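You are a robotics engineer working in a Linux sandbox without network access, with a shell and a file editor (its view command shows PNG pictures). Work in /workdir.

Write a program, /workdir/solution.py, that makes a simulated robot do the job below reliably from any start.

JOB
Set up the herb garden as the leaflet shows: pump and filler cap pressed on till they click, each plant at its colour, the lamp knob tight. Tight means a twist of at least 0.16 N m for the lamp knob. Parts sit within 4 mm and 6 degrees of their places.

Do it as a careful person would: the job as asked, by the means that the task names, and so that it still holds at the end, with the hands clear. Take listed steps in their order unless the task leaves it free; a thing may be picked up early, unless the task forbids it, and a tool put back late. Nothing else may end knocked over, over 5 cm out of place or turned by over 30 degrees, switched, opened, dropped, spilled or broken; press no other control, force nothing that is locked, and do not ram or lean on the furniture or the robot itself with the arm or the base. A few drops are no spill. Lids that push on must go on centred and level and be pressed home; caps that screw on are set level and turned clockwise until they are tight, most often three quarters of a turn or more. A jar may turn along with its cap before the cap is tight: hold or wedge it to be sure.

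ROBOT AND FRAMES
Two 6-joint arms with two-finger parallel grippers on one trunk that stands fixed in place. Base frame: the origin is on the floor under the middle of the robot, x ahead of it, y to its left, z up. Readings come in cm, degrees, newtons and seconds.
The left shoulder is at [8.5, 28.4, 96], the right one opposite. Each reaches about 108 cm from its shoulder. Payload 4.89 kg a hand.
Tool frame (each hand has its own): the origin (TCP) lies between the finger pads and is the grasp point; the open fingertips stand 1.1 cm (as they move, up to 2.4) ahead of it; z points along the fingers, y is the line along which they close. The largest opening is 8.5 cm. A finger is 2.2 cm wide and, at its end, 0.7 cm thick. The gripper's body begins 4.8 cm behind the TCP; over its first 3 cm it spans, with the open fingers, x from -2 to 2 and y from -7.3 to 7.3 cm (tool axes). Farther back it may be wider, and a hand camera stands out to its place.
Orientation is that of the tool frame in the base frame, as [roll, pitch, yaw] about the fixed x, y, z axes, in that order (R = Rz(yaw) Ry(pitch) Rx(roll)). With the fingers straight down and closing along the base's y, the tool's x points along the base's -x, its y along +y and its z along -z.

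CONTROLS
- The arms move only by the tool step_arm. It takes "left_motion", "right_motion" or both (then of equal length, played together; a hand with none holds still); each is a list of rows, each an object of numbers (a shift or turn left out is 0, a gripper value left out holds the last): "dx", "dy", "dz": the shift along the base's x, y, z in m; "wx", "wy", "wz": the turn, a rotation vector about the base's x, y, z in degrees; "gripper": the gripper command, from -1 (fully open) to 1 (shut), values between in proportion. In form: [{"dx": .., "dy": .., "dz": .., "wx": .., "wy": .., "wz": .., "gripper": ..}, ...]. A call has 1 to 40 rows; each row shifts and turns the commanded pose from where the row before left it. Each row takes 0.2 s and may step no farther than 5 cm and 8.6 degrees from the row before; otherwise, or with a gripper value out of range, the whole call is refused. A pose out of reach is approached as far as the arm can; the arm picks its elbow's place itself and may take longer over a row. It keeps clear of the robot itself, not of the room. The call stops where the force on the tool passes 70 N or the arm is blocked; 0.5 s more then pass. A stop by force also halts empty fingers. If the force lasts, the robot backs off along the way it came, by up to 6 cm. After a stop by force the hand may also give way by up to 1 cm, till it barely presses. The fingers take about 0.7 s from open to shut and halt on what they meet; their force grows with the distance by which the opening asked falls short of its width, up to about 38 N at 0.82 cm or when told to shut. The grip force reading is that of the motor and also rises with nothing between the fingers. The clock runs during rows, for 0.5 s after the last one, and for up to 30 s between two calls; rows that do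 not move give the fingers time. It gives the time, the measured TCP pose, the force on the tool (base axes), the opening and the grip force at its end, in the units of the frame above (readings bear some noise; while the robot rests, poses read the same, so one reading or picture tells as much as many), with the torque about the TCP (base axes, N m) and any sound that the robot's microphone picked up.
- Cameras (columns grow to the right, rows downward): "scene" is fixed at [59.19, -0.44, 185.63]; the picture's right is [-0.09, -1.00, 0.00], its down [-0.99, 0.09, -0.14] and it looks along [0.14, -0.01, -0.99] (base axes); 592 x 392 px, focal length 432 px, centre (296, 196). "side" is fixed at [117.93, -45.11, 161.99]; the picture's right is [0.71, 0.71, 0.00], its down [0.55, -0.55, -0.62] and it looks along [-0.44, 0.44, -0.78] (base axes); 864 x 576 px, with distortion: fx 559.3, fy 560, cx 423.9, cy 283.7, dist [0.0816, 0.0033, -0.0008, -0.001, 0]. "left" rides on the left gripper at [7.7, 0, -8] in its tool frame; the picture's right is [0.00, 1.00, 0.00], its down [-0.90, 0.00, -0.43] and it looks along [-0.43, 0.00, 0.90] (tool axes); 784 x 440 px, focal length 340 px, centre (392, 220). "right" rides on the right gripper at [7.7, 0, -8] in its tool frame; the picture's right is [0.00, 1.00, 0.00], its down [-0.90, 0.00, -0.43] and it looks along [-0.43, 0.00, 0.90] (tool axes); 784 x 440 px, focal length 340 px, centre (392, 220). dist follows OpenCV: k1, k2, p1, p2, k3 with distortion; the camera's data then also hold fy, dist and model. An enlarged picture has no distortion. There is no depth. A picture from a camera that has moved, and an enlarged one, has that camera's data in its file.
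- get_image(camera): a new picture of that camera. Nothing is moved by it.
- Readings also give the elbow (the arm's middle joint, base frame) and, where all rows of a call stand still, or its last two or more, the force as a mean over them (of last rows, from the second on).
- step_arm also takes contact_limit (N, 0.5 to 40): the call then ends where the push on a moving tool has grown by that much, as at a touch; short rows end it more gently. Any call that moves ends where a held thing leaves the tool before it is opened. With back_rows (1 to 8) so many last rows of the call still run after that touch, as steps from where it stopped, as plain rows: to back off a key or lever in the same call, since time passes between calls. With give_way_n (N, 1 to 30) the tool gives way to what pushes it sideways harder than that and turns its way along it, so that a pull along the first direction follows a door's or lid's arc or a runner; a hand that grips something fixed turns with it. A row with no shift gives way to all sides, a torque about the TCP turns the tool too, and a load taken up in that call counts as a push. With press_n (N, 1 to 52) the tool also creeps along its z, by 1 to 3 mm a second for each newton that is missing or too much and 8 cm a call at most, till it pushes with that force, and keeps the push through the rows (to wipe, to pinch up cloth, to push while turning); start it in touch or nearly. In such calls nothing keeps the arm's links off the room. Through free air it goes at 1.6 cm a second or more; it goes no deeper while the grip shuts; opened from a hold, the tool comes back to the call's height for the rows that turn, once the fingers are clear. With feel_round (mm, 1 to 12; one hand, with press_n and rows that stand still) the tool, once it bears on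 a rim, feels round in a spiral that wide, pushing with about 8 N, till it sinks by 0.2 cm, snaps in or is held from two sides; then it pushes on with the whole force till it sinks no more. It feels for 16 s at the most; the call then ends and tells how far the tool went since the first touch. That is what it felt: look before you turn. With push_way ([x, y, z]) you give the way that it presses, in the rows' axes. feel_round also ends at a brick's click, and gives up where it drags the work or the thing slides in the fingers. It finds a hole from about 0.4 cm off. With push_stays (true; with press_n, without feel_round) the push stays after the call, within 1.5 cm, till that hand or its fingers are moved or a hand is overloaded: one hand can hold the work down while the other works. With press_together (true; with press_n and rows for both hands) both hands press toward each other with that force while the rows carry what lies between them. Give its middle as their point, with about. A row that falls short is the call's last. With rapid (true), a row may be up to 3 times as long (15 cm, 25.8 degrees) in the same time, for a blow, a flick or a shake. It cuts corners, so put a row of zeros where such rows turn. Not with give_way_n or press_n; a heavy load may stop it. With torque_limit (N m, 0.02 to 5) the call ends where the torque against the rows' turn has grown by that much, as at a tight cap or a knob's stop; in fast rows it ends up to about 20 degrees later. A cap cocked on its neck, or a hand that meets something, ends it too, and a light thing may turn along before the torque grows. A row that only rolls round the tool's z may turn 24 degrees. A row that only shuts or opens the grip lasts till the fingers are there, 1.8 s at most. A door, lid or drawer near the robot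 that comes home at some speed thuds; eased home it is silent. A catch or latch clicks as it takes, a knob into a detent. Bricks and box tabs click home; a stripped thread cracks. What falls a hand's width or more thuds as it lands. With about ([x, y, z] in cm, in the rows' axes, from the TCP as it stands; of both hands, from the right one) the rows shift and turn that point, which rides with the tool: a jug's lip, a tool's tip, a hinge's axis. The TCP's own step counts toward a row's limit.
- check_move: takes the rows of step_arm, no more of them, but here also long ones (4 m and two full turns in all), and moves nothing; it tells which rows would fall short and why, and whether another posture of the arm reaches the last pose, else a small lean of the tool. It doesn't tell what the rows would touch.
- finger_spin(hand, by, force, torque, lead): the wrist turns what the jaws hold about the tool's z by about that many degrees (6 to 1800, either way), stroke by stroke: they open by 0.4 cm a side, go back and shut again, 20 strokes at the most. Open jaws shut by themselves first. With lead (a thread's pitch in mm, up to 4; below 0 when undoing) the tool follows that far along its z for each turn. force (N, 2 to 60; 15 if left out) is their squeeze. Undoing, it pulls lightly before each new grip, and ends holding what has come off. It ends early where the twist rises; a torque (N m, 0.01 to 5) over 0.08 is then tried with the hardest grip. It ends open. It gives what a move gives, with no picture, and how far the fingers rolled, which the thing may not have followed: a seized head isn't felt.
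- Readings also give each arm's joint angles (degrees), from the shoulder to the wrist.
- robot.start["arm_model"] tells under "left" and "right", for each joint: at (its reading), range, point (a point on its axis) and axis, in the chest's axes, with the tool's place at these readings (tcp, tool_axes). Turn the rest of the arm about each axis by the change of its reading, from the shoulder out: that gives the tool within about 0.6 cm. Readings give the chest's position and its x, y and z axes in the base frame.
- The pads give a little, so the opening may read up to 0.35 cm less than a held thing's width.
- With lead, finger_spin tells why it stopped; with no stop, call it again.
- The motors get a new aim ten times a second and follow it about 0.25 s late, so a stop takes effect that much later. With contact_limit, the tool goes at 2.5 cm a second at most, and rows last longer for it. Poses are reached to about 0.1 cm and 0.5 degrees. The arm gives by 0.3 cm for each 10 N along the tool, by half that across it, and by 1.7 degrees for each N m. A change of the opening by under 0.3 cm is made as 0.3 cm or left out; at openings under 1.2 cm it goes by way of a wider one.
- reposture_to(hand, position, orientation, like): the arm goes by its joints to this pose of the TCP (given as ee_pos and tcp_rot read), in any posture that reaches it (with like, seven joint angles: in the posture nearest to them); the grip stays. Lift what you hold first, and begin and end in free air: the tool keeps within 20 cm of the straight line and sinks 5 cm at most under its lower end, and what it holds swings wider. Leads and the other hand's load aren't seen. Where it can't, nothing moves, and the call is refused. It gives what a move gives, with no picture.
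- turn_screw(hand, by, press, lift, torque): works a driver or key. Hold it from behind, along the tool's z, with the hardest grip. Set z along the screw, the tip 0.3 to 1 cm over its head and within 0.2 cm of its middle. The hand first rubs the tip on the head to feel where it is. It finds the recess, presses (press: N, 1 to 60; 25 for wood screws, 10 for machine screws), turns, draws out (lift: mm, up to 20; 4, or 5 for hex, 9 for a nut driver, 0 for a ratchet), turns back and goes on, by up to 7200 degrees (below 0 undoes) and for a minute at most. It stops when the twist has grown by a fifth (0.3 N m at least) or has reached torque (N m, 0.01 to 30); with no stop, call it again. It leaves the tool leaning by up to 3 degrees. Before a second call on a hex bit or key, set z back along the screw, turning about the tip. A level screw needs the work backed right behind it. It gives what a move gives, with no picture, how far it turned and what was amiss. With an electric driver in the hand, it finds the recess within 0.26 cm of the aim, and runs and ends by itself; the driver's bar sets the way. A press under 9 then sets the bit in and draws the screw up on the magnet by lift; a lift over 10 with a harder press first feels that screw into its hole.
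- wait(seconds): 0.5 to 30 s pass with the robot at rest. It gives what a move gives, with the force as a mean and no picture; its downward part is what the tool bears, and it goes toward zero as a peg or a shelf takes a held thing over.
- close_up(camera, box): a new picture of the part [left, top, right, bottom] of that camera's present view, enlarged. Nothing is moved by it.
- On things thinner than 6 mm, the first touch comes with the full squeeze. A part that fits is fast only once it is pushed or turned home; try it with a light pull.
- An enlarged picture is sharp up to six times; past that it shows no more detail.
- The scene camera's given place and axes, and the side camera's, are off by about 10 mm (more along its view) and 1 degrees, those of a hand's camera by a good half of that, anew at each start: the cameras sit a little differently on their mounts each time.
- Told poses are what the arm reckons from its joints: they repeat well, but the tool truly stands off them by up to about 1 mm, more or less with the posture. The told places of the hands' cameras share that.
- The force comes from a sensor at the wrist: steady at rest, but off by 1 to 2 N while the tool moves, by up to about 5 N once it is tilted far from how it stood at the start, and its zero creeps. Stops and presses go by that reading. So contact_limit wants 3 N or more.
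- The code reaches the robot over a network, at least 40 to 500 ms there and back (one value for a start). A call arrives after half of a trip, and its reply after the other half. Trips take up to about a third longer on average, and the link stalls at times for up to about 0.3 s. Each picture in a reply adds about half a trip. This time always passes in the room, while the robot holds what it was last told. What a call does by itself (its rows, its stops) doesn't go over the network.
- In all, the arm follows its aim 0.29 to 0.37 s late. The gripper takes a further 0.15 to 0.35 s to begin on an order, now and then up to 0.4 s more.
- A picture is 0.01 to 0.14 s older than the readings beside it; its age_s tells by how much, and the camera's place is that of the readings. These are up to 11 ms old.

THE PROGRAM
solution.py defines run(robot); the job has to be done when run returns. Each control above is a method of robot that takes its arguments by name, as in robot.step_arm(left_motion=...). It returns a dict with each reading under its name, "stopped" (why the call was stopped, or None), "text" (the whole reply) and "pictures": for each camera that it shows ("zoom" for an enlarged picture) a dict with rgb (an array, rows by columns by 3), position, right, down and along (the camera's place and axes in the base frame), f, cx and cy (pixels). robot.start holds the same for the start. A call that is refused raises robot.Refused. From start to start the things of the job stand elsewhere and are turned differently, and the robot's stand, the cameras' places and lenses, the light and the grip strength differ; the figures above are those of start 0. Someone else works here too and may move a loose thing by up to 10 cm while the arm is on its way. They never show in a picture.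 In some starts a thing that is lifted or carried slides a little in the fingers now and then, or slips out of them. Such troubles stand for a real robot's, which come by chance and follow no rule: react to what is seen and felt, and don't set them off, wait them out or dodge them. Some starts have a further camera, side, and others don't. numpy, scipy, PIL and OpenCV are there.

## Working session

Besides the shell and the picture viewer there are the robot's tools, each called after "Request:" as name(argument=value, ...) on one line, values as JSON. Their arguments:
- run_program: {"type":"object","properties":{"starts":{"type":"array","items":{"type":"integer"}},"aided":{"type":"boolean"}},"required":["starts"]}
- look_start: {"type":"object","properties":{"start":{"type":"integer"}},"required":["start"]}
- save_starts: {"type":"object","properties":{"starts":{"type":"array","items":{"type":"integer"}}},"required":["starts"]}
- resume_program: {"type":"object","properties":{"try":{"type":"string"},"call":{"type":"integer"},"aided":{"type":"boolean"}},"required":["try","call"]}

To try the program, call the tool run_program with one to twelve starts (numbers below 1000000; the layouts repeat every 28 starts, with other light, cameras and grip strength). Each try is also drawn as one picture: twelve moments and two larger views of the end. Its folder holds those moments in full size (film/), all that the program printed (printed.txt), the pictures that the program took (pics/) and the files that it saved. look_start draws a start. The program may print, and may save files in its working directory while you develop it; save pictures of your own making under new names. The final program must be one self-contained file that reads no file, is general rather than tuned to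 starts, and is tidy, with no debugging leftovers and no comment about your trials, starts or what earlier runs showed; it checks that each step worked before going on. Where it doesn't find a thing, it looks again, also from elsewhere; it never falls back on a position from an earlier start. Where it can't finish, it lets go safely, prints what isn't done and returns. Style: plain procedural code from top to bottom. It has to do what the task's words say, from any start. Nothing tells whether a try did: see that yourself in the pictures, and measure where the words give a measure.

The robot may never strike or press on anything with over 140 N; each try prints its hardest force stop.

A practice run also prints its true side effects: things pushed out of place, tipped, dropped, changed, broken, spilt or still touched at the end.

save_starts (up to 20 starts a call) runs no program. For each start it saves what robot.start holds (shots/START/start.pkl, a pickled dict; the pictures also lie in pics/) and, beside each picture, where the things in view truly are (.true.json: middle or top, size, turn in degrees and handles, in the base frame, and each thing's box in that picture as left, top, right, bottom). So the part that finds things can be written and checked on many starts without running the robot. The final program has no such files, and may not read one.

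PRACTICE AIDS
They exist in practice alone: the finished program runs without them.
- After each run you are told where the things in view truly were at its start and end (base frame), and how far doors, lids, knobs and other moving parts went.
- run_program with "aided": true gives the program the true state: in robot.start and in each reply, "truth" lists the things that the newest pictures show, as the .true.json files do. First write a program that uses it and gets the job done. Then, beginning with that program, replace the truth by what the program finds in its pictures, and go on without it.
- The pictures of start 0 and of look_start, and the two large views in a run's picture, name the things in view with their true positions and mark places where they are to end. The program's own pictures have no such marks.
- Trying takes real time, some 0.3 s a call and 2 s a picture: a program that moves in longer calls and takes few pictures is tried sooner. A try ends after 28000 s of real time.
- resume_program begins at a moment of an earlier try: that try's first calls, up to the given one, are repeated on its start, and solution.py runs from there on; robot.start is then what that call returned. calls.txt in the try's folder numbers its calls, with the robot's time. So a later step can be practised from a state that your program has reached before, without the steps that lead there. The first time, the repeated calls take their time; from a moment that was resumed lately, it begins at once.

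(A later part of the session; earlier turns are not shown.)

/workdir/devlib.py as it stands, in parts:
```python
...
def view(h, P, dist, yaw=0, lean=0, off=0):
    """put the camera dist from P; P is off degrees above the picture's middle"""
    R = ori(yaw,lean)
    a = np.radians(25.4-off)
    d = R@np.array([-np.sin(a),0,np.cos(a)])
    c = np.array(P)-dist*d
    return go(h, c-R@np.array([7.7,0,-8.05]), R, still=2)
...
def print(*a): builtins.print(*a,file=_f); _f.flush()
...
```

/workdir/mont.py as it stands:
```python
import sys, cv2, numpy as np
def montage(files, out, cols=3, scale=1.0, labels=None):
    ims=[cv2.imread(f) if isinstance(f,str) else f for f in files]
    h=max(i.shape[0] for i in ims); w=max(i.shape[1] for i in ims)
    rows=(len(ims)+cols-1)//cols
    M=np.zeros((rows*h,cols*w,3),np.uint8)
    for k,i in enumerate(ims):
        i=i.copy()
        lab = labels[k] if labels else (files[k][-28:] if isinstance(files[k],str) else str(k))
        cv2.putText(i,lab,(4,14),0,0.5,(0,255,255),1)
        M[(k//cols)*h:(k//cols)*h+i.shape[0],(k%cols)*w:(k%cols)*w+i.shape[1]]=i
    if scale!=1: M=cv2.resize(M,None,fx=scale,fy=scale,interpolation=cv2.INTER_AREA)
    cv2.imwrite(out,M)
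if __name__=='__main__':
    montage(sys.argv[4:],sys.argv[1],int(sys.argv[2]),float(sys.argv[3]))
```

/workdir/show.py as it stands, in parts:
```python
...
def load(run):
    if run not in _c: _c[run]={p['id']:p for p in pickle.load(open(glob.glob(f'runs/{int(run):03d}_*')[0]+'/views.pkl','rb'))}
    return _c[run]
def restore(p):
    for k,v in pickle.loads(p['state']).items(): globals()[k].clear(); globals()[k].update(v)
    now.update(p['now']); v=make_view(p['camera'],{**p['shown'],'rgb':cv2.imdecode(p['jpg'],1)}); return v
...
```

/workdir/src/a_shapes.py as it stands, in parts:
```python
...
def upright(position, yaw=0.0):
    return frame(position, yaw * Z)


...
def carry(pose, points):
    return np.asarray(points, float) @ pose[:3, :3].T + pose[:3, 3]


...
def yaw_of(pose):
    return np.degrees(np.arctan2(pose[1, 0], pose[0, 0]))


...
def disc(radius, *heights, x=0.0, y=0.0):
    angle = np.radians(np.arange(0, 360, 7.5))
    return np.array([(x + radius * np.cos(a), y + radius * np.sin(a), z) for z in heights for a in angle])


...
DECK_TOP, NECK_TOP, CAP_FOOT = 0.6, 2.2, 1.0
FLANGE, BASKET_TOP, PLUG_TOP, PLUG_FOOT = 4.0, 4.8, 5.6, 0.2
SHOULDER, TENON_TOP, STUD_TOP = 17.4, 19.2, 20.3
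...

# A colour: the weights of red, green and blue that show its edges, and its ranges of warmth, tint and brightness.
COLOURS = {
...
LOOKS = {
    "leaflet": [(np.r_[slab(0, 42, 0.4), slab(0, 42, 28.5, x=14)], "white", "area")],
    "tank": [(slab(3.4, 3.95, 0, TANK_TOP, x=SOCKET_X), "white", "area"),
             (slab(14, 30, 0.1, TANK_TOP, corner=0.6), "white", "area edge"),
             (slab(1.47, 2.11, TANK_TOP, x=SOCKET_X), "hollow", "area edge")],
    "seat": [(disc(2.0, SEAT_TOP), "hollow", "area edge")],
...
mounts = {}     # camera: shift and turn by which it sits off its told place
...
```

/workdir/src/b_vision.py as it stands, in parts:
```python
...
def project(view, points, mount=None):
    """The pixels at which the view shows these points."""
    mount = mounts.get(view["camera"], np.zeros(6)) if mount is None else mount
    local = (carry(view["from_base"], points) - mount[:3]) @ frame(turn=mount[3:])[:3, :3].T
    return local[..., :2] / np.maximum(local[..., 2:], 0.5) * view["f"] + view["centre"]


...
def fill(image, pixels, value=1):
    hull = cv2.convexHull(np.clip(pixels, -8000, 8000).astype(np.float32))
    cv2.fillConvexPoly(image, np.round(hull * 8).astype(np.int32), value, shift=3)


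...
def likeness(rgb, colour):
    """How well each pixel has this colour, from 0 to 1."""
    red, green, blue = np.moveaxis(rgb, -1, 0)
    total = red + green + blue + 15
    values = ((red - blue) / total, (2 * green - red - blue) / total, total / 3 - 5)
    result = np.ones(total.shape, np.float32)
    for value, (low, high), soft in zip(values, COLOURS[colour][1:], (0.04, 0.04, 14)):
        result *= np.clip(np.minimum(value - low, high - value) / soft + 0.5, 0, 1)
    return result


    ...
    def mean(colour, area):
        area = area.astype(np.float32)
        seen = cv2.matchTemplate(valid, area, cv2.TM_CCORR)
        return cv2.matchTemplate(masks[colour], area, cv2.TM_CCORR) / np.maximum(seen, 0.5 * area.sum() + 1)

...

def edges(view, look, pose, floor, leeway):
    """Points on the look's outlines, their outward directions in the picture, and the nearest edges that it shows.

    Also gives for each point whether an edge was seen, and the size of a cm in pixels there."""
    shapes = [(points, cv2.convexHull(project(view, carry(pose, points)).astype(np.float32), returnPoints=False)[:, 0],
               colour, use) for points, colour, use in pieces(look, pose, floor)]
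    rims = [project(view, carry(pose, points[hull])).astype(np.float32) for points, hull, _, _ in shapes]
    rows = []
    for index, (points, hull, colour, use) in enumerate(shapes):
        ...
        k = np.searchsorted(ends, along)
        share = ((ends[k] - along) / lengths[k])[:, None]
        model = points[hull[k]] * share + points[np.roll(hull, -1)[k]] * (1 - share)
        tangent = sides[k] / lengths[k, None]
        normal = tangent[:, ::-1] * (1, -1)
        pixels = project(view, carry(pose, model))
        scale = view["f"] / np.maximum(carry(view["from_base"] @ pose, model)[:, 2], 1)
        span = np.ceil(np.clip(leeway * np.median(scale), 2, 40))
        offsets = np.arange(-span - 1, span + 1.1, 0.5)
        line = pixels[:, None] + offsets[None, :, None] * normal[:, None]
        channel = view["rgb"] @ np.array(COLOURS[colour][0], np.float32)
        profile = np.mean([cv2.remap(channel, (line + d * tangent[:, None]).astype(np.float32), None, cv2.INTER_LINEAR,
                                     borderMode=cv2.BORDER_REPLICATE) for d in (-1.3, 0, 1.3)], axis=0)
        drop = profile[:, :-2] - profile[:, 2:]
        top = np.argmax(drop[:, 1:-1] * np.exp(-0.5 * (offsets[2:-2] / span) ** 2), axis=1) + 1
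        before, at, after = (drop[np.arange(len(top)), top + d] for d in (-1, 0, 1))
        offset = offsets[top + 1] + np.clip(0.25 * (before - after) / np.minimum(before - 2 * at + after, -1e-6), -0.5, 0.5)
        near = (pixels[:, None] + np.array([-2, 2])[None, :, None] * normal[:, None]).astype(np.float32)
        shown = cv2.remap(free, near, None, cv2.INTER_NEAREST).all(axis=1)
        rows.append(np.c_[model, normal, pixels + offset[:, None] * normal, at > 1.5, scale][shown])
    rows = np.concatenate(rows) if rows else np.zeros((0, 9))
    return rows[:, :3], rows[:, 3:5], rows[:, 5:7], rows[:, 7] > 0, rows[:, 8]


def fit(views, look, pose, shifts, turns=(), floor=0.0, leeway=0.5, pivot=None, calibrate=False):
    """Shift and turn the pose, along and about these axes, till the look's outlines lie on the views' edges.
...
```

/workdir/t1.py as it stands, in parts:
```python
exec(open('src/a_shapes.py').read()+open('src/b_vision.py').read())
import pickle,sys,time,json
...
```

View /workdir/v/a.png

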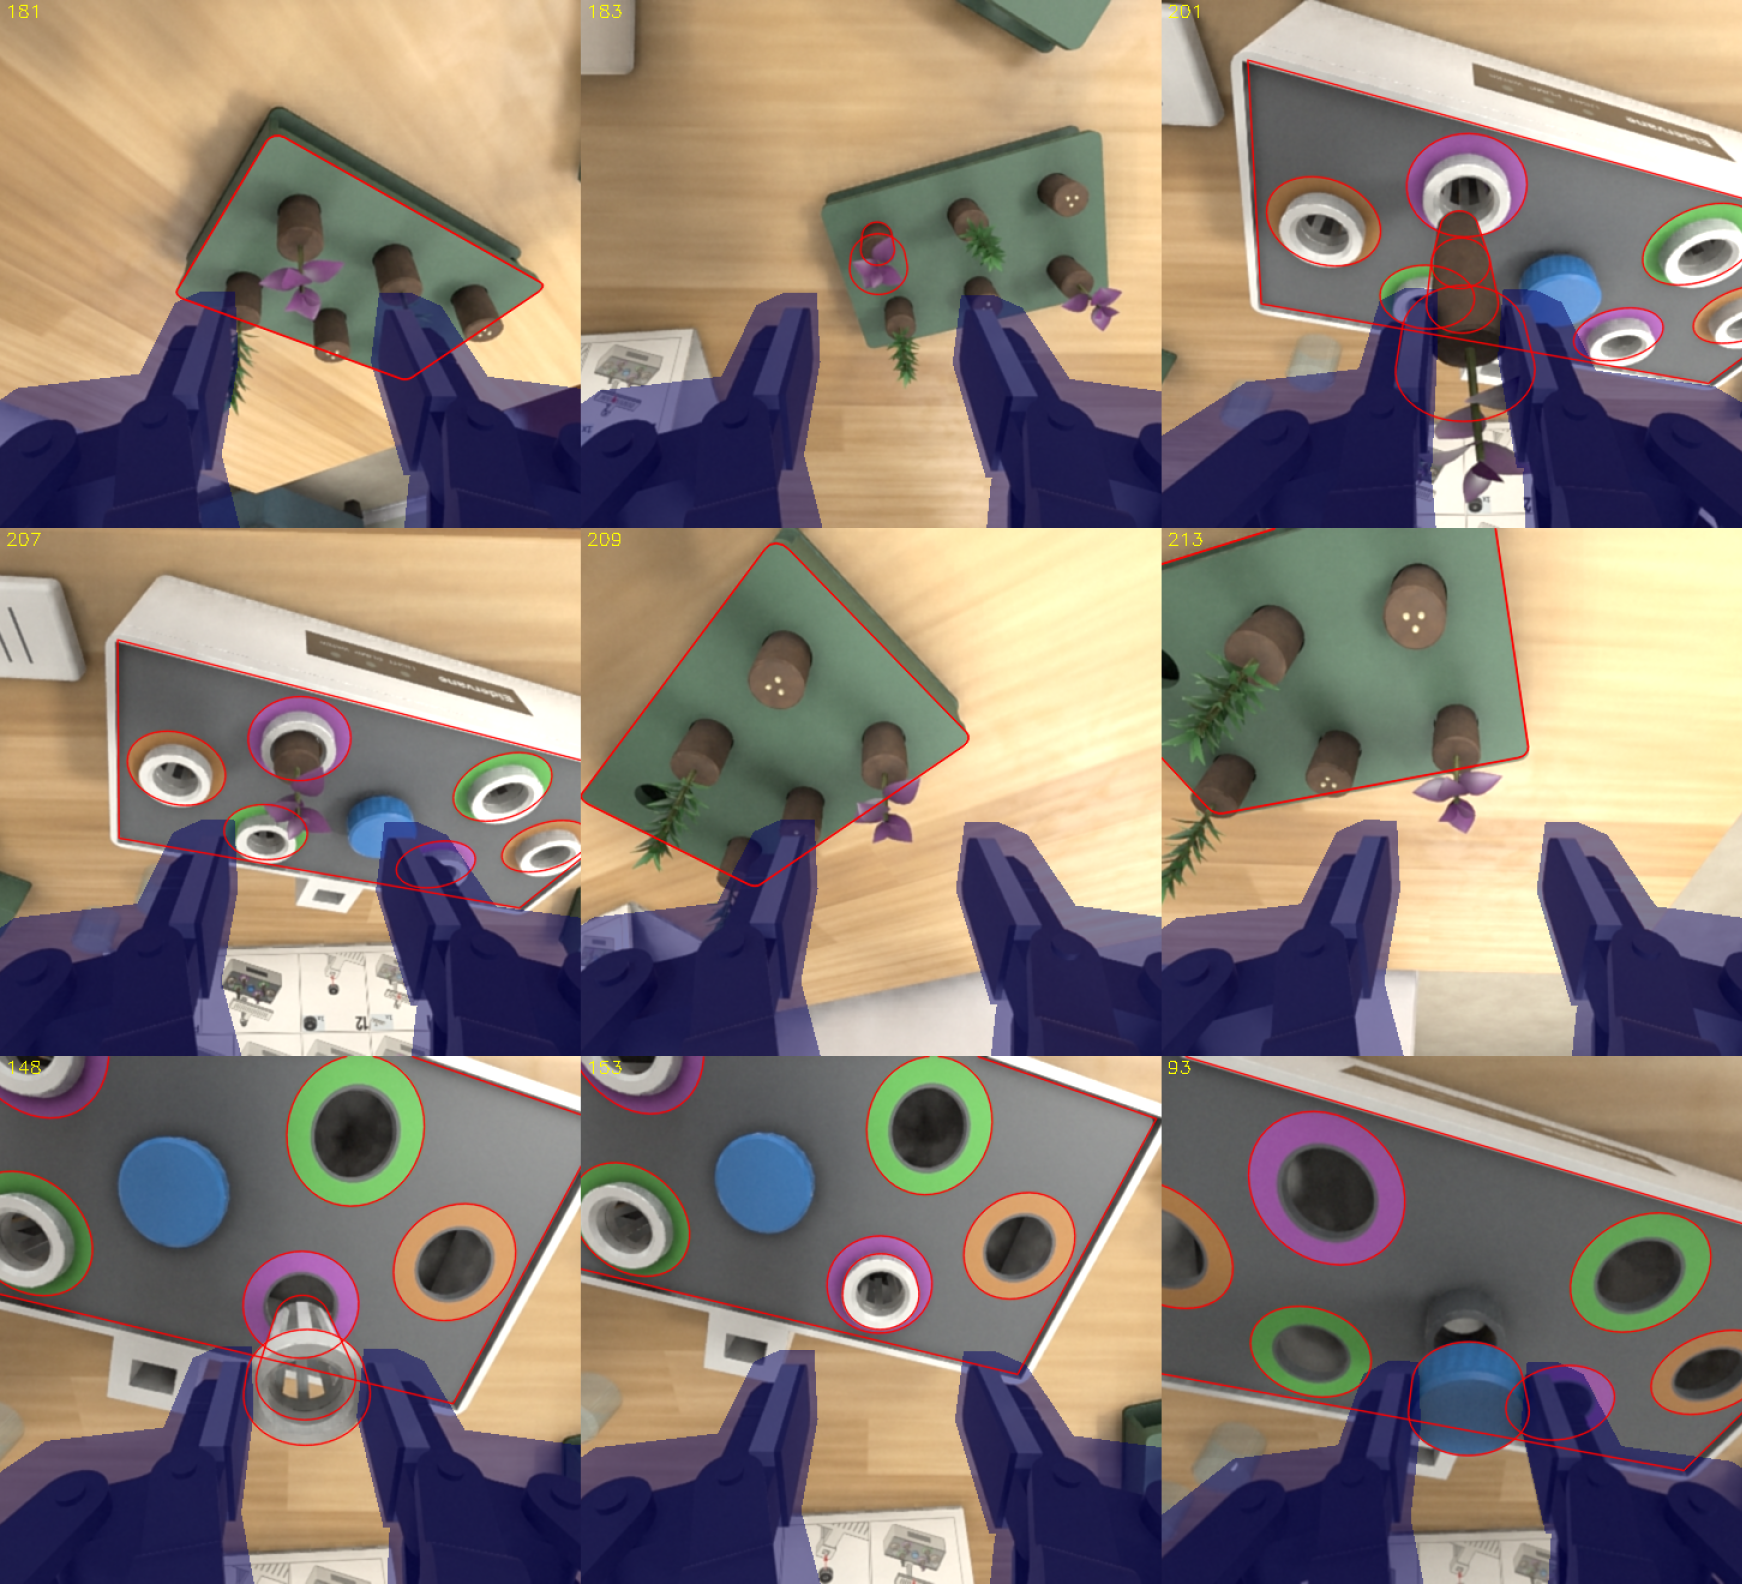

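```bash
cd /workdir && grep -E "^\[22[2-6]" runs/011_start0/log.txt | cut -c1-130 | head; python3 - <<'EOF'
def sub(f,a,b):
    s=open(f).read(); assert s.count(a)==1,(f,a,s.count(a)); open(f,'w').write(s.replace(a,b))
s=open('src/b_vision.py').read()
a=s.index("        offsets = np.arange(-span - 1"); b=s.index("        near = (pixels[:, None]")
s=s[:a]+'''        offset, seen = nearest_edges(view, pixels, normal, colour, span)
'''+s[b:]
s=s.replace("normal, at > 1.5, scale]","normal, seen, scale]")
s=s.replace('''def edges(view, look''','''def nearest_edges(view, pixels, normals, colour, span):
    """How far out along each normal, within the span, a thing of this colour ends, and whether an edge shows there."""
    offsets = np.arange(-span - 2, span + 2.1, 0.5)
    lines = pixels[:, None] + offsets[None, :, None] * normals[:, None]
    rgb = np.mean([cv2.remap(view["rgb"], (lines + aside * normals[:, None, ::-1] * (1, -1)).astype(np.float32), None,
                             cv2.INTER_LINEAR, borderMode=cv2.BORDER_REPLICATE) for aside in (-1.3, 0, 1.3)], axis=0)
    change = np.linalg.norm((rgb[:, 2:] - rgb[:, :-2]) @ CONTRAST, axis=2)
    before, at, after = change[:, 2:-4], change[:, 3:-3], change[:, 4:-2]
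    like = likeness(rgb, colour)
    merit = np.sqrt(at) * (0.15 + 0.25 * like[:, :-8] + np.maximum(like[:, :-8] - like[:, 8:], 0))
    merit *= (at >= before) * (at >= after) * np.exp(-0.5 * (offsets[4:-4] / span) ** 2)
    best = np.arange(len(pixels)), np.argmax(merit, axis=1)
    fine = 0.25 * (before - after)[best] / np.minimum((before - 2 * at + after)[best], -1e-6)
    return offsets[4:-4][best[1]] + np.clip(fine, -0.25, 0.25), (at[best] > 3) & (merit[best] > 0)


def edges(view, look''')
s=s.replace("COLOURS[colour][1:]","COLOURS[colour]")
open('src/b_vision.py','w').write(s)
import re
a=open('src/a_shapes.py').read()
a=re.sub(r'(    "\w+": \()\([-0-9., ]+\), (\()',r'\1\2',a)
a=a.replace("# A colour: the weights of red, green and blue that show its edges, and its ranges of warmth, tint and brightness.","CONTRAST = np.array([(0.33, 0.33, 0.33), (1.2, 0, -1.2), (-0.7, 1.4, -0.7)]).T\n\n# A colour: its ranges of warmth, tint and brightness.")
a=a.replace("PLUG_FOOT = 4.0, 4.8, 5.6, 0.2","PLUG_FOOT = 4.0, 4.8, 5.6, 0.4")
open('src/a_shapes.py','w').write(a)
EOF
sed -n '/^COLOURS/,/^}/p' src/a_shapes.py
cat > t6.py <<'EOF'
exec(open('show.py').read().split("if __name__")[0])
def stats(v,mask,tag):
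    r,g,b=v['rgb'][mask>0].T; t=r+g+b+15
    print(tag,'warm',np.percentile((r-b)/t,[5,50,95]).round(3),'tint',np.percentile((2*g-r-b)/t,[5,50,95]).round(3),'br',np.percentile(t/3-5,[5,50,95]).round(0))
for i in (181,183,209,213):
    v=restore(load(11)[i]); m=np.zeros_like(v['free'])
    for x,y in ((89.6,41.0),(97.3,36.8)): fill(m,project(v,carry(upright([x,y,74.4]),disc(.7,3.3,5.3))))
    stats(v,m*v['free'],'soil%d'%i)
    m[:]=0; fill(m,project(v,carry(upright([94.3,35.9,74],16.8),disc(1.0,3.4,y=3.1,x=-.5)))); stats(v,m,'rack')
    m[:]=0; m[20:120,600:760]=1; stats(v,m,'wood')
v=restore(load(11)[201]); m=np.zeros_like(v['free']); m[190:290,375:400]=1; stats(v,m,'inhand')
# calibration again
vs=[restore(load(8)[i]) for i in (26,28,30,32,34,36)]
p,q=fit(vs,LOOKS['deck'],upright([69.5,5.2,74],2),[X,Y,Z],[Z],leeway=1.2,calibrate=True); print(p[:3,3],yaw_of(p),q,mounts['right'])
EOF
python3 t6.py
```

```text
[222 257]   . 7 l 92.10 42.78 96.59 y0.1 l0.2 F 0.9 0.5 -0.9 M -0.08 0.11 0.01 w 4.55  
[223 258]     fit basil s0.36 (96.42 43.04 74.40 y16.8 t0.0) q0.32 d -0.07 0.26 0.00
[223 258]   choose basil 2 95.86 43.02 81.33 y2 l18 slack 8.6
[224 259]   . 5 l 94.32 42.99 86.23 y1.8 l18.2 F 0.0 -0.6 -1.1 M 0.12 -0.07 0.04 w 4.55  
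[225 261]   . 19 l 95.82 42.93 81.48 y1.8 l18.2 F -0.2 -0.8 -1.4 M 0.10 -0.11 0.04 w 4.55 {'contact_limit': 7} 
[226 262]   . 1 l 95.82 42.93 81.48 y1.8 l18.2 F 0.0 -0.7 -1.3 M 0.08 -0.08 0.03 w 2.81  
[226 262] Traceback (most recent call last):
[226 262] ===== end call 226 t 501.5
COLOURS = {
    "wood": ((0.14, 0.36), (-0.045, 0.08), (32, 220)),
    "white": ((-0.08, 0.08), (-0.07, 0.07), (88, 400)),
    "grey": ((-0.07, 0.06), (-0.07, 0.07), (36, 115)),
    "black": ((-0.10, 0.22), (-0.07, 0.06), (-50, 50)),
    "hollow": ((-0.10, 0.25), (-0.07, 0.07), (-50, 92)),
    "blue": ((-1, -0.13), (-0.25, 0.15), (10, 400)),
    "rack": ((-0.12, 0.08), (0.06, 0.28), (10, 120)),
    "green": ((-0.12, 0.2), (0.25, 1), (15, 400)),
    "purple": ((-0.15, 0.13), (-1, -0.14), (15, 400)),
    "orange": ((0.24, 1), (-0.2, -0.01), (40, 400)),
    "soil": ((0.05, 0.3), (-0.17, -0.03), (5, 80)),
    "glass": ((-0.04, 0.145), (-0.02, 0.1), (45, 170)),
    "metal": ((-0.04, 0.17), (-0.05, 0.05), (45, 400)),
}
soil181 warm [0.127 0.147 0.167] tint [-0.025 -0.007  0.016] br [21. 33. 76.]
rack warm [0.005 0.117 0.161] tint [-0.018  0.048  0.193] br [37. 62. 86.]
wood warm [-0.015 -0.002  0.21 ] tint [0.013 0.126 0.189] br [ 33.  94. 151.]
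soil183 warm [0.123 0.15  0.167] tint [-0.025 -0.013  0.021] br [24. 60. 98.]
rack warm [-0.012 -0.009 -0.005] tint [0.139 0.146 0.163] br [78. 82. 84.]
wood warm [0.154 0.169 0.183] tint [0.017 0.022 0.026] br [166. 176. 184.]
soil209 warm [0.122 0.148 0.173] tint [-0.028 -0.018  0.02 ] br [29. 59. 84.]
rack warm [-0.017 -0.013 -0.01 ] tint [0.163 0.17  0.176] br [73. 76. 79.]
wood warm [0.16  0.171 0.183] tint [0.019 0.023 0.026] br [194. 200. 209.]
soil213 warm [0.114 0.146 0.163] tint [-0.025 -0.016  0.029] br [ 33.  79. 116.]
rack warm [-0.014 -0.011 -0.009] tint [0.145 0.153 0.16 ] br [90. 93. 95.]
wood warm [0.158 0.173 0.201] tint [-0.063  0.025  0.029] br [102. 212. 222.]
inhand warm [0.056 0.146 0.163] tint [-0.042 -0.026  0.001] br [15. 43. 52.]
[69.57837453  4.67661415 74.04183146] 2.531981776377918 1.0 [-0.55873494  0.00669671 -0.40477903  0.14521004 -0.03918791  0.47925947]
```

```bash
cd /workdir && ls && wc -l src/*.py && cat src/a_shapes.py
```

```text
build.py
cal4.pkl
dev.py
devlib.py
e1.py
e2.py
e3.py
e4.py
e5.py
m0.pkl
m1.py
m2.py
m3.py
m4.py
m5.py
mont.py
pics
runs
shots
show.py
solution.py
src
start0
t1.py
t2.py
t3.py
t4.py
t5.py
t6.py
v
vis0.py
x1.py
  206 src/a_shapes.py
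  255 src/b_vision.py
  159 src/c_motion.py
  192 src/d_find.py
  167 src/e_handle.py
  100 src/f_steps.py
 1079 total
"""Set up the herb garden in the leaflet's order.

Lengths are in cm, angles in degrees, and a pose is a 4 x 4 matrix in the base frame. Each part has a model of its
shape and colours, with the origin at the middle of its foot. A part is found by sliding that model over a picture
and measured by fitting its outline to the picture's edges.
"""
import cv2
import numpy as np
from scipy.optimize import least_squares, linear_sum_assignment
from scipy.spatial.transform import Rotation

X, Y, Z = np.eye(3)


class Trouble(Exception):
    """A step did not go as it should."""


class Slipped(Trouble):
    """A part left the fingers."""


# ---------------------------------------------------------------- geometry

def frame(position=(0, 0, 0), turn=(0, 0, 0)):
    """The pose at this position, turned by this rotation vector."""
    pose = np.eye(4)
    pose[:3, :3] = Rotation.from_rotvec(np.radians(turn)).as_matrix()
    pose[:3, 3] = position
    return pose


def upright(position, yaw=0.0):
    return frame(position, yaw * Z)


def shifted(pose, shift):
    return frame(shift) @ pose


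def turned(pose, turn, pivot):
    return frame(pivot, turn) @ frame(-np.asarray(pivot)) @ pose


def carry(pose, points):
    return np.asarray(points, float) @ pose[:3, :3].T + pose[:3, 3]


def inverse(pose):
    return np.linalg.inv(pose)


def yaw_of(pose):
    return np.degrees(np.arctan2(pose[1, 0], pose[0, 0]))


def tilt_of(pose):
    return np.degrees(np.arccos(np.clip(pose[2, 2], -1, 1)))


def difference(start, goal):
    """The shift and the turn that lead from one pose to another."""
    turn = Rotation.from_matrix(goal[:3, :3] @ start[:3, :3].T).as_rotvec()
    return goal[:3, 3] - start[:3, 3], np.degrees(turn)


def distance(pose, other):
    return np.linalg.norm(pose[:3, 3] - other[:3, 3])


def disc(radius, *heights, x=0.0, y=0.0):
    angle = np.radians(np.arange(0, 360, 7.5))
    return np.array([(x + radius * np.cos(a), y + radius * np.sin(a), z) for z in heights for a in angle])


def slab(depth, width, *heights, x=0.0, y=0.0, corner=0.0):
    """The outline of a box with rounded corners."""
    points = []
    for z in heights:
        for quarter, (sx, sy) in enumerate([(1, 1), (-1, 1), (-1, -1), (1, -1)]):
            for a in np.radians(90 * quarter + np.linspace(0, 90, 5 if corner else 1)):
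                points.append((x + sx * (depth / 2 - corner) + corner * np.cos(a),
                               y + sy * (width / 2 - corner) + corner * np.sin(a), z))
    return np.array(points)


# ---------------------------------------------------------------- the parts

TABLE_HEIGHT = 74.0
TANK_TOP, SEAT_TOP, PEG_TOP, LEDGE = 8.3, 0.8, 1.55, 7.4
SOCKET_X, SOCKET_FLOOR = 8.7, 4.3
DECK_TOP, NECK_TOP, CAP_FOOT = 0.6, 2.2, 1.0
FLANGE, BASKET_TOP, PLUG_TOP, PLUG_FOOT = 4.0, 4.8, 5.6, 0.4
SHOULDER, TENON_TOP, STUD_TOP = 17.4, 19.2, 20.3
HUB_TOP, KNOB_TOP = 1.8, 1.4
BASKET_RACK_TOP, PLANT_RACK_TOP, BLOCK_TOP, HOLDER_FLOOR = 4.5, 3.4, 3.6, 0.4
RINGS = [((0, -11.5), "orange"), ((3.6, -5.8), "green"), ((-3.6, -5.8), "purple"),
         ((3.6, 5.8), "purple"), ((-3.6, 5.8), "green"), ((0, 11.5), "orange")]
RACK_HOLES = [(x, y) for y in (-6.2, 0, 6.2) for x in (-3.1, 3.1)]

CONTRAST = np.array([(0.33, 0.33, 0.33), (1.2, 0, -1.2), (-0.7, 1.4, -0.7)]).T

# A colour: its ranges of warmth, tint and brightness.
COLOURS = {
    "wood": ((0.14, 0.36), (-0.045, 0.08), (32, 220)),
    "white": ((-0.08, 0.08), (-0.07, 0.07), (88, 400)),
    "grey": ((-0.07, 0.06), (-0.07, 0.07), (36, 115)),
    "black": ((-0.10, 0.22), (-0.07, 0.06), (-50, 50)),
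    "hollow": ((-0.10, 0.25), (-0.07, 0.07), (-50, 92)),
    "blue": ((-1, -0.13), (-0.25, 0.15), (10, 400)),
    "rack": ((-0.12, 0.08), (0.06, 0.28), (10, 120)),
    "green": ((-0.12, 0.2), (0.25, 1), (15, 400)),
    "purple": ((-0.15, 0.13), (-1, -0.14), (15, 400)),
    "orange": ((0.24, 1), (-0.2, -0.01), (40, 400)),
    "soil": ((0.05, 0.3), (-0.17, -0.03), (5, 80)),
    "glass": ((-0.04, 0.145), (-0.02, 0.1), (45, 170)),
    "metal": ((-0.04, 0.17), (-0.05, 0.05), (45, 400)),
}

# A look: convex pieces from the lowest to the highest, each with its colour and whether its area and its edge count.
PLUG = [(np.r_[disc(0.8, 0), disc(1.05, 3.0)], "soil", "area edge"),
        (np.r_[disc(1.05, 3.0), disc(1.1, PLUG_TOP - 0.1), disc(1.0, PLUG_TOP)], "soil", "area edge")]
LOOKS = {
    "leaflet": [(np.r_[slab(0, 42, 0.4), slab(0, 42, 28.5, x=14)], "white", "area")],
    "tank": [(slab(3.4, 3.95, 0, TANK_TOP, x=SOCKET_X), "white", "area"),
             (slab(14, 30, 0.1, TANK_TOP, corner=0.6), "white", "area edge"),
             (slab(1.47, 2.11, TANK_TOP, x=SOCKET_X), "hollow", "area edge")],
    "seat": [(disc(2.0, SEAT_TOP), "hollow", "area edge")],
    "socket": [(slab(1.47, 2.11, TANK_TOP, x=SOCKET_X), "hollow", "area edge")],
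    "deck": [(slab(13, 29, DECK_TOP), "grey", "area")]
    + [(disc(2.55, DECK_TOP, x=x, y=y), colour, "area edge") for (x, y), colour in RINGS]
    + [(disc(1.75, DECK_TOP, x=x, y=y), None, "") for (x, y), _ in RINGS]
    + [(disc(1.85, DECK_TOP, NECK_TOP + 0.3), None, "")],
    "basket rack": [(slab(12.4, 19, 0, BASKET_RACK_TOP), None, ""),
                    (slab(12.4, 19, BASKET_RACK_TOP, corner=0.6), "rack", "area edge")]
    + [(disc(1.9, BASKET_RACK_TOP, BASKET_RACK_TOP + 0.8, x=x, y=y), None, "") for x, y in RACK_HOLES],
    "plant rack": [(slab(12.4, 19, 0, PLANT_RACK_TOP), None, ""),
                   (slab(12.4, 19, PLANT_RACK_TOP, corner=0.6), "rack", "area edge")]
    + [(disc(1.2, PLANT_RACK_TOP, 6, x=x, y=y), None, "") for x, y in RACK_HOLES],
    "block": [(slab(6.5, 6.5, 0.1, BLOCK_TOP, corner=0.6), "rack", "area edge"),
              (slab(1.9, 2.3, BLOCK_TOP, STUD_TOP), None, "")],
    "pump": [(np.r_[disc(1.8, 0.05, 3.15), disc(1.6, 3.35)], "black", "area edge"),
             (disc(0.4, 3.35, 4.33), "blue", "area edge")],
    "cap": [(np.r_[disc(1.83, 0.03, 1.32), disc(1.68, 1.47)], "blue", "area edge")],
    "basket": [(np.r_[disc(1.05, 0), disc(1.5, FLANGE)], "white", "area"),
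               (disc(1.8, FLANGE, BASKET_TOP), "white", "area edge"),
               (disc(1.3, BASKET_TOP), None, "")],
    "seed plug": PLUG,
    "basil": PLUG + [(disc(1.7, 7.0, 8.4), "purple", "area")],
    "rosemary": PLUG + [(np.r_[disc(0.9, 6.6), disc(0.6, 10.8)], "green", "area")],
    "dome": [(np.r_[disc(2.15, 0, 3.4), disc(1.85, 3.7)], "glass", "edge"), (disc(1.9, 3.6), "glass", "area")],
    "post": [(slab(1.4, 2.0, 0, SHOULDER), "metal", "area edge"),
             (slab(1.0, 1.4, SHOULDER, TENON_TOP), "metal", "area edge"),
             (disc(0.3, TENON_TOP, STUD_TOP), "metal", "area edge")],
    "lamp": [(slab(5.6, 23, 0.2, 1.4, x=-8.7, corner=0.5), "white", "area"),
             (slab(5, 2.6, 0.2, 1.6, x=-3.9), "white", "area"),
             (slab(3.0, 3.4, 0.1, HUB_TOP - 0.05, corner=0.4), "white", "area"),
             (slab(1.06, 1.46, HUB_TOP), "hollow", "area edge")]
    + [(slab(3.22, 0.2, 1.6, x=-8.7, y=y), "hollow", "edge") for y in np.arange(-9, 9.1, 1.2)],
    "knob": [(disc(1.38, 0.1, KNOB_TOP), "black", "area edge"), (disc(0.32, KNOB_TOP), "black", "edge")],
}
LOOKS["full rack"] = LOOKS["basket rack"] + [(points + (x, y, HOLDER_FLOOR), colour, use)
                                             for x, y in RACK_HOLES for points, colour, use in LOOKS["basket"][1:]]

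# The turn after which a thing looks the same again. Things that are not listed are round.
PERIODS = {"leaflet": 180, "tank": 180, "deck": 180, "basket rack": 180, "plant rack": 180, "block": 90, "post": 180,
           "lamp": 360}

# The room that a part takes: boxes as middle x, y, half depth, half width, added radius, foot and top.
SOLIDS = {
    "leaflet": [(x + 8, 0, 8, 21, 0, 0, 2 * x + 4) for x in np.arange(0, 14, 2.0)],
    "tank": [(x, 0, 0.4, 15, 0, 0, TANK_TOP) for x in (-6.6, 6.6)]
    + [(0, y, 7, 0.4, 0, 0, TANK_TOP) for y in (-14.6, 14.6)] + [(SOCKET_X, 0, 1.7, 2, 0, 0, TANK_TOP)],
    "deck": [(0, 0, 6.5, 14.5, 0, 0, DECK_TOP), (0, 0, 0, 0, 1.5, 0, NECK_TOP)],
    "basket rack": [(0, 0, 6.2, 9.5, 0, 0, BASKET_RACK_TOP)],
    "plant rack": [(0, 0, 6.2, 9.5, 0, 0, PLANT_RACK_TOP)],
    "block": [(0, 0, 2.7, 2.7, 0.6, 0, BLOCK_TOP)],
    "pump": [(0, 0, 0, 0, 1.8, 0, 3.35), (0, 0, 0, 0, 0.4, 3.35, 4.35)],
    "cap": [(0, 0, 0, 0, 1.83, 0, 1.5)],
    "basket": [(0, 0, 0, 0, 1.4, 0, FLANGE), (0, 0, 0, 0, 1.8, FLANGE, BASKET_TOP)],
    "seed plug": [(0, 0, 0, 0, 1.1, 0, PLUG_TOP)],
    "basil": [(0, 0, 0, 0, 1.1, 0, PLUG_TOP), (0, 0, 0, 0, 1.7, 7.0, 8.8)],
    "rosemary": [(0, 0, 0, 0, 1.1, 0, PLUG_TOP), (0, 0, 0, 0, 0.9, PLUG_TOP, 10.6)],
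    "dome": [(0, 0, 0, 0, 2.2, 0, 3.7)],
    "post": [(0, 0, 0.7, 1.0, 0, 0, TENON_TOP), (0, 0, 0, 0, 0.3, TENON_TOP, STUD_TOP)],
    "lamp": [(-8.7, 0, 2.8, 11.5, 0, 0, 1.6), (-3.7, 0, 2.3, 1.3, 0, 0, 1.6), (0, 0, 1.5, 1.7, 0, 0, HUB_TOP)],
    "knob": [(0, 0, 0, 0, 1.4, 0, KNOB_TOP)],
}

# What is known so far.
now = {}        # the robot and its latest readings
things = {}     # name: pose of each thing that stands somewhere
stands_on = {}  # name: the thing that it stands on or in, unless that is the table
sunk = {}       # name: how deep it stands in that thing
held = {}       # hand: the name of the part that it holds, its width, and its pose in the tool frame (grip)
gains = {}      # camera: factors that even out its colour cast and brightness
mounts = {}     # camera: shift and turn by which it sits off its told place
levels = {}     # hand: by how much it reads heights too high, judged by the table
table = {}      # its front, left and right edge


def kind(name):
    """'basket 3' is a 'basket'."""
    return name.rstrip(" 0123456789")
```

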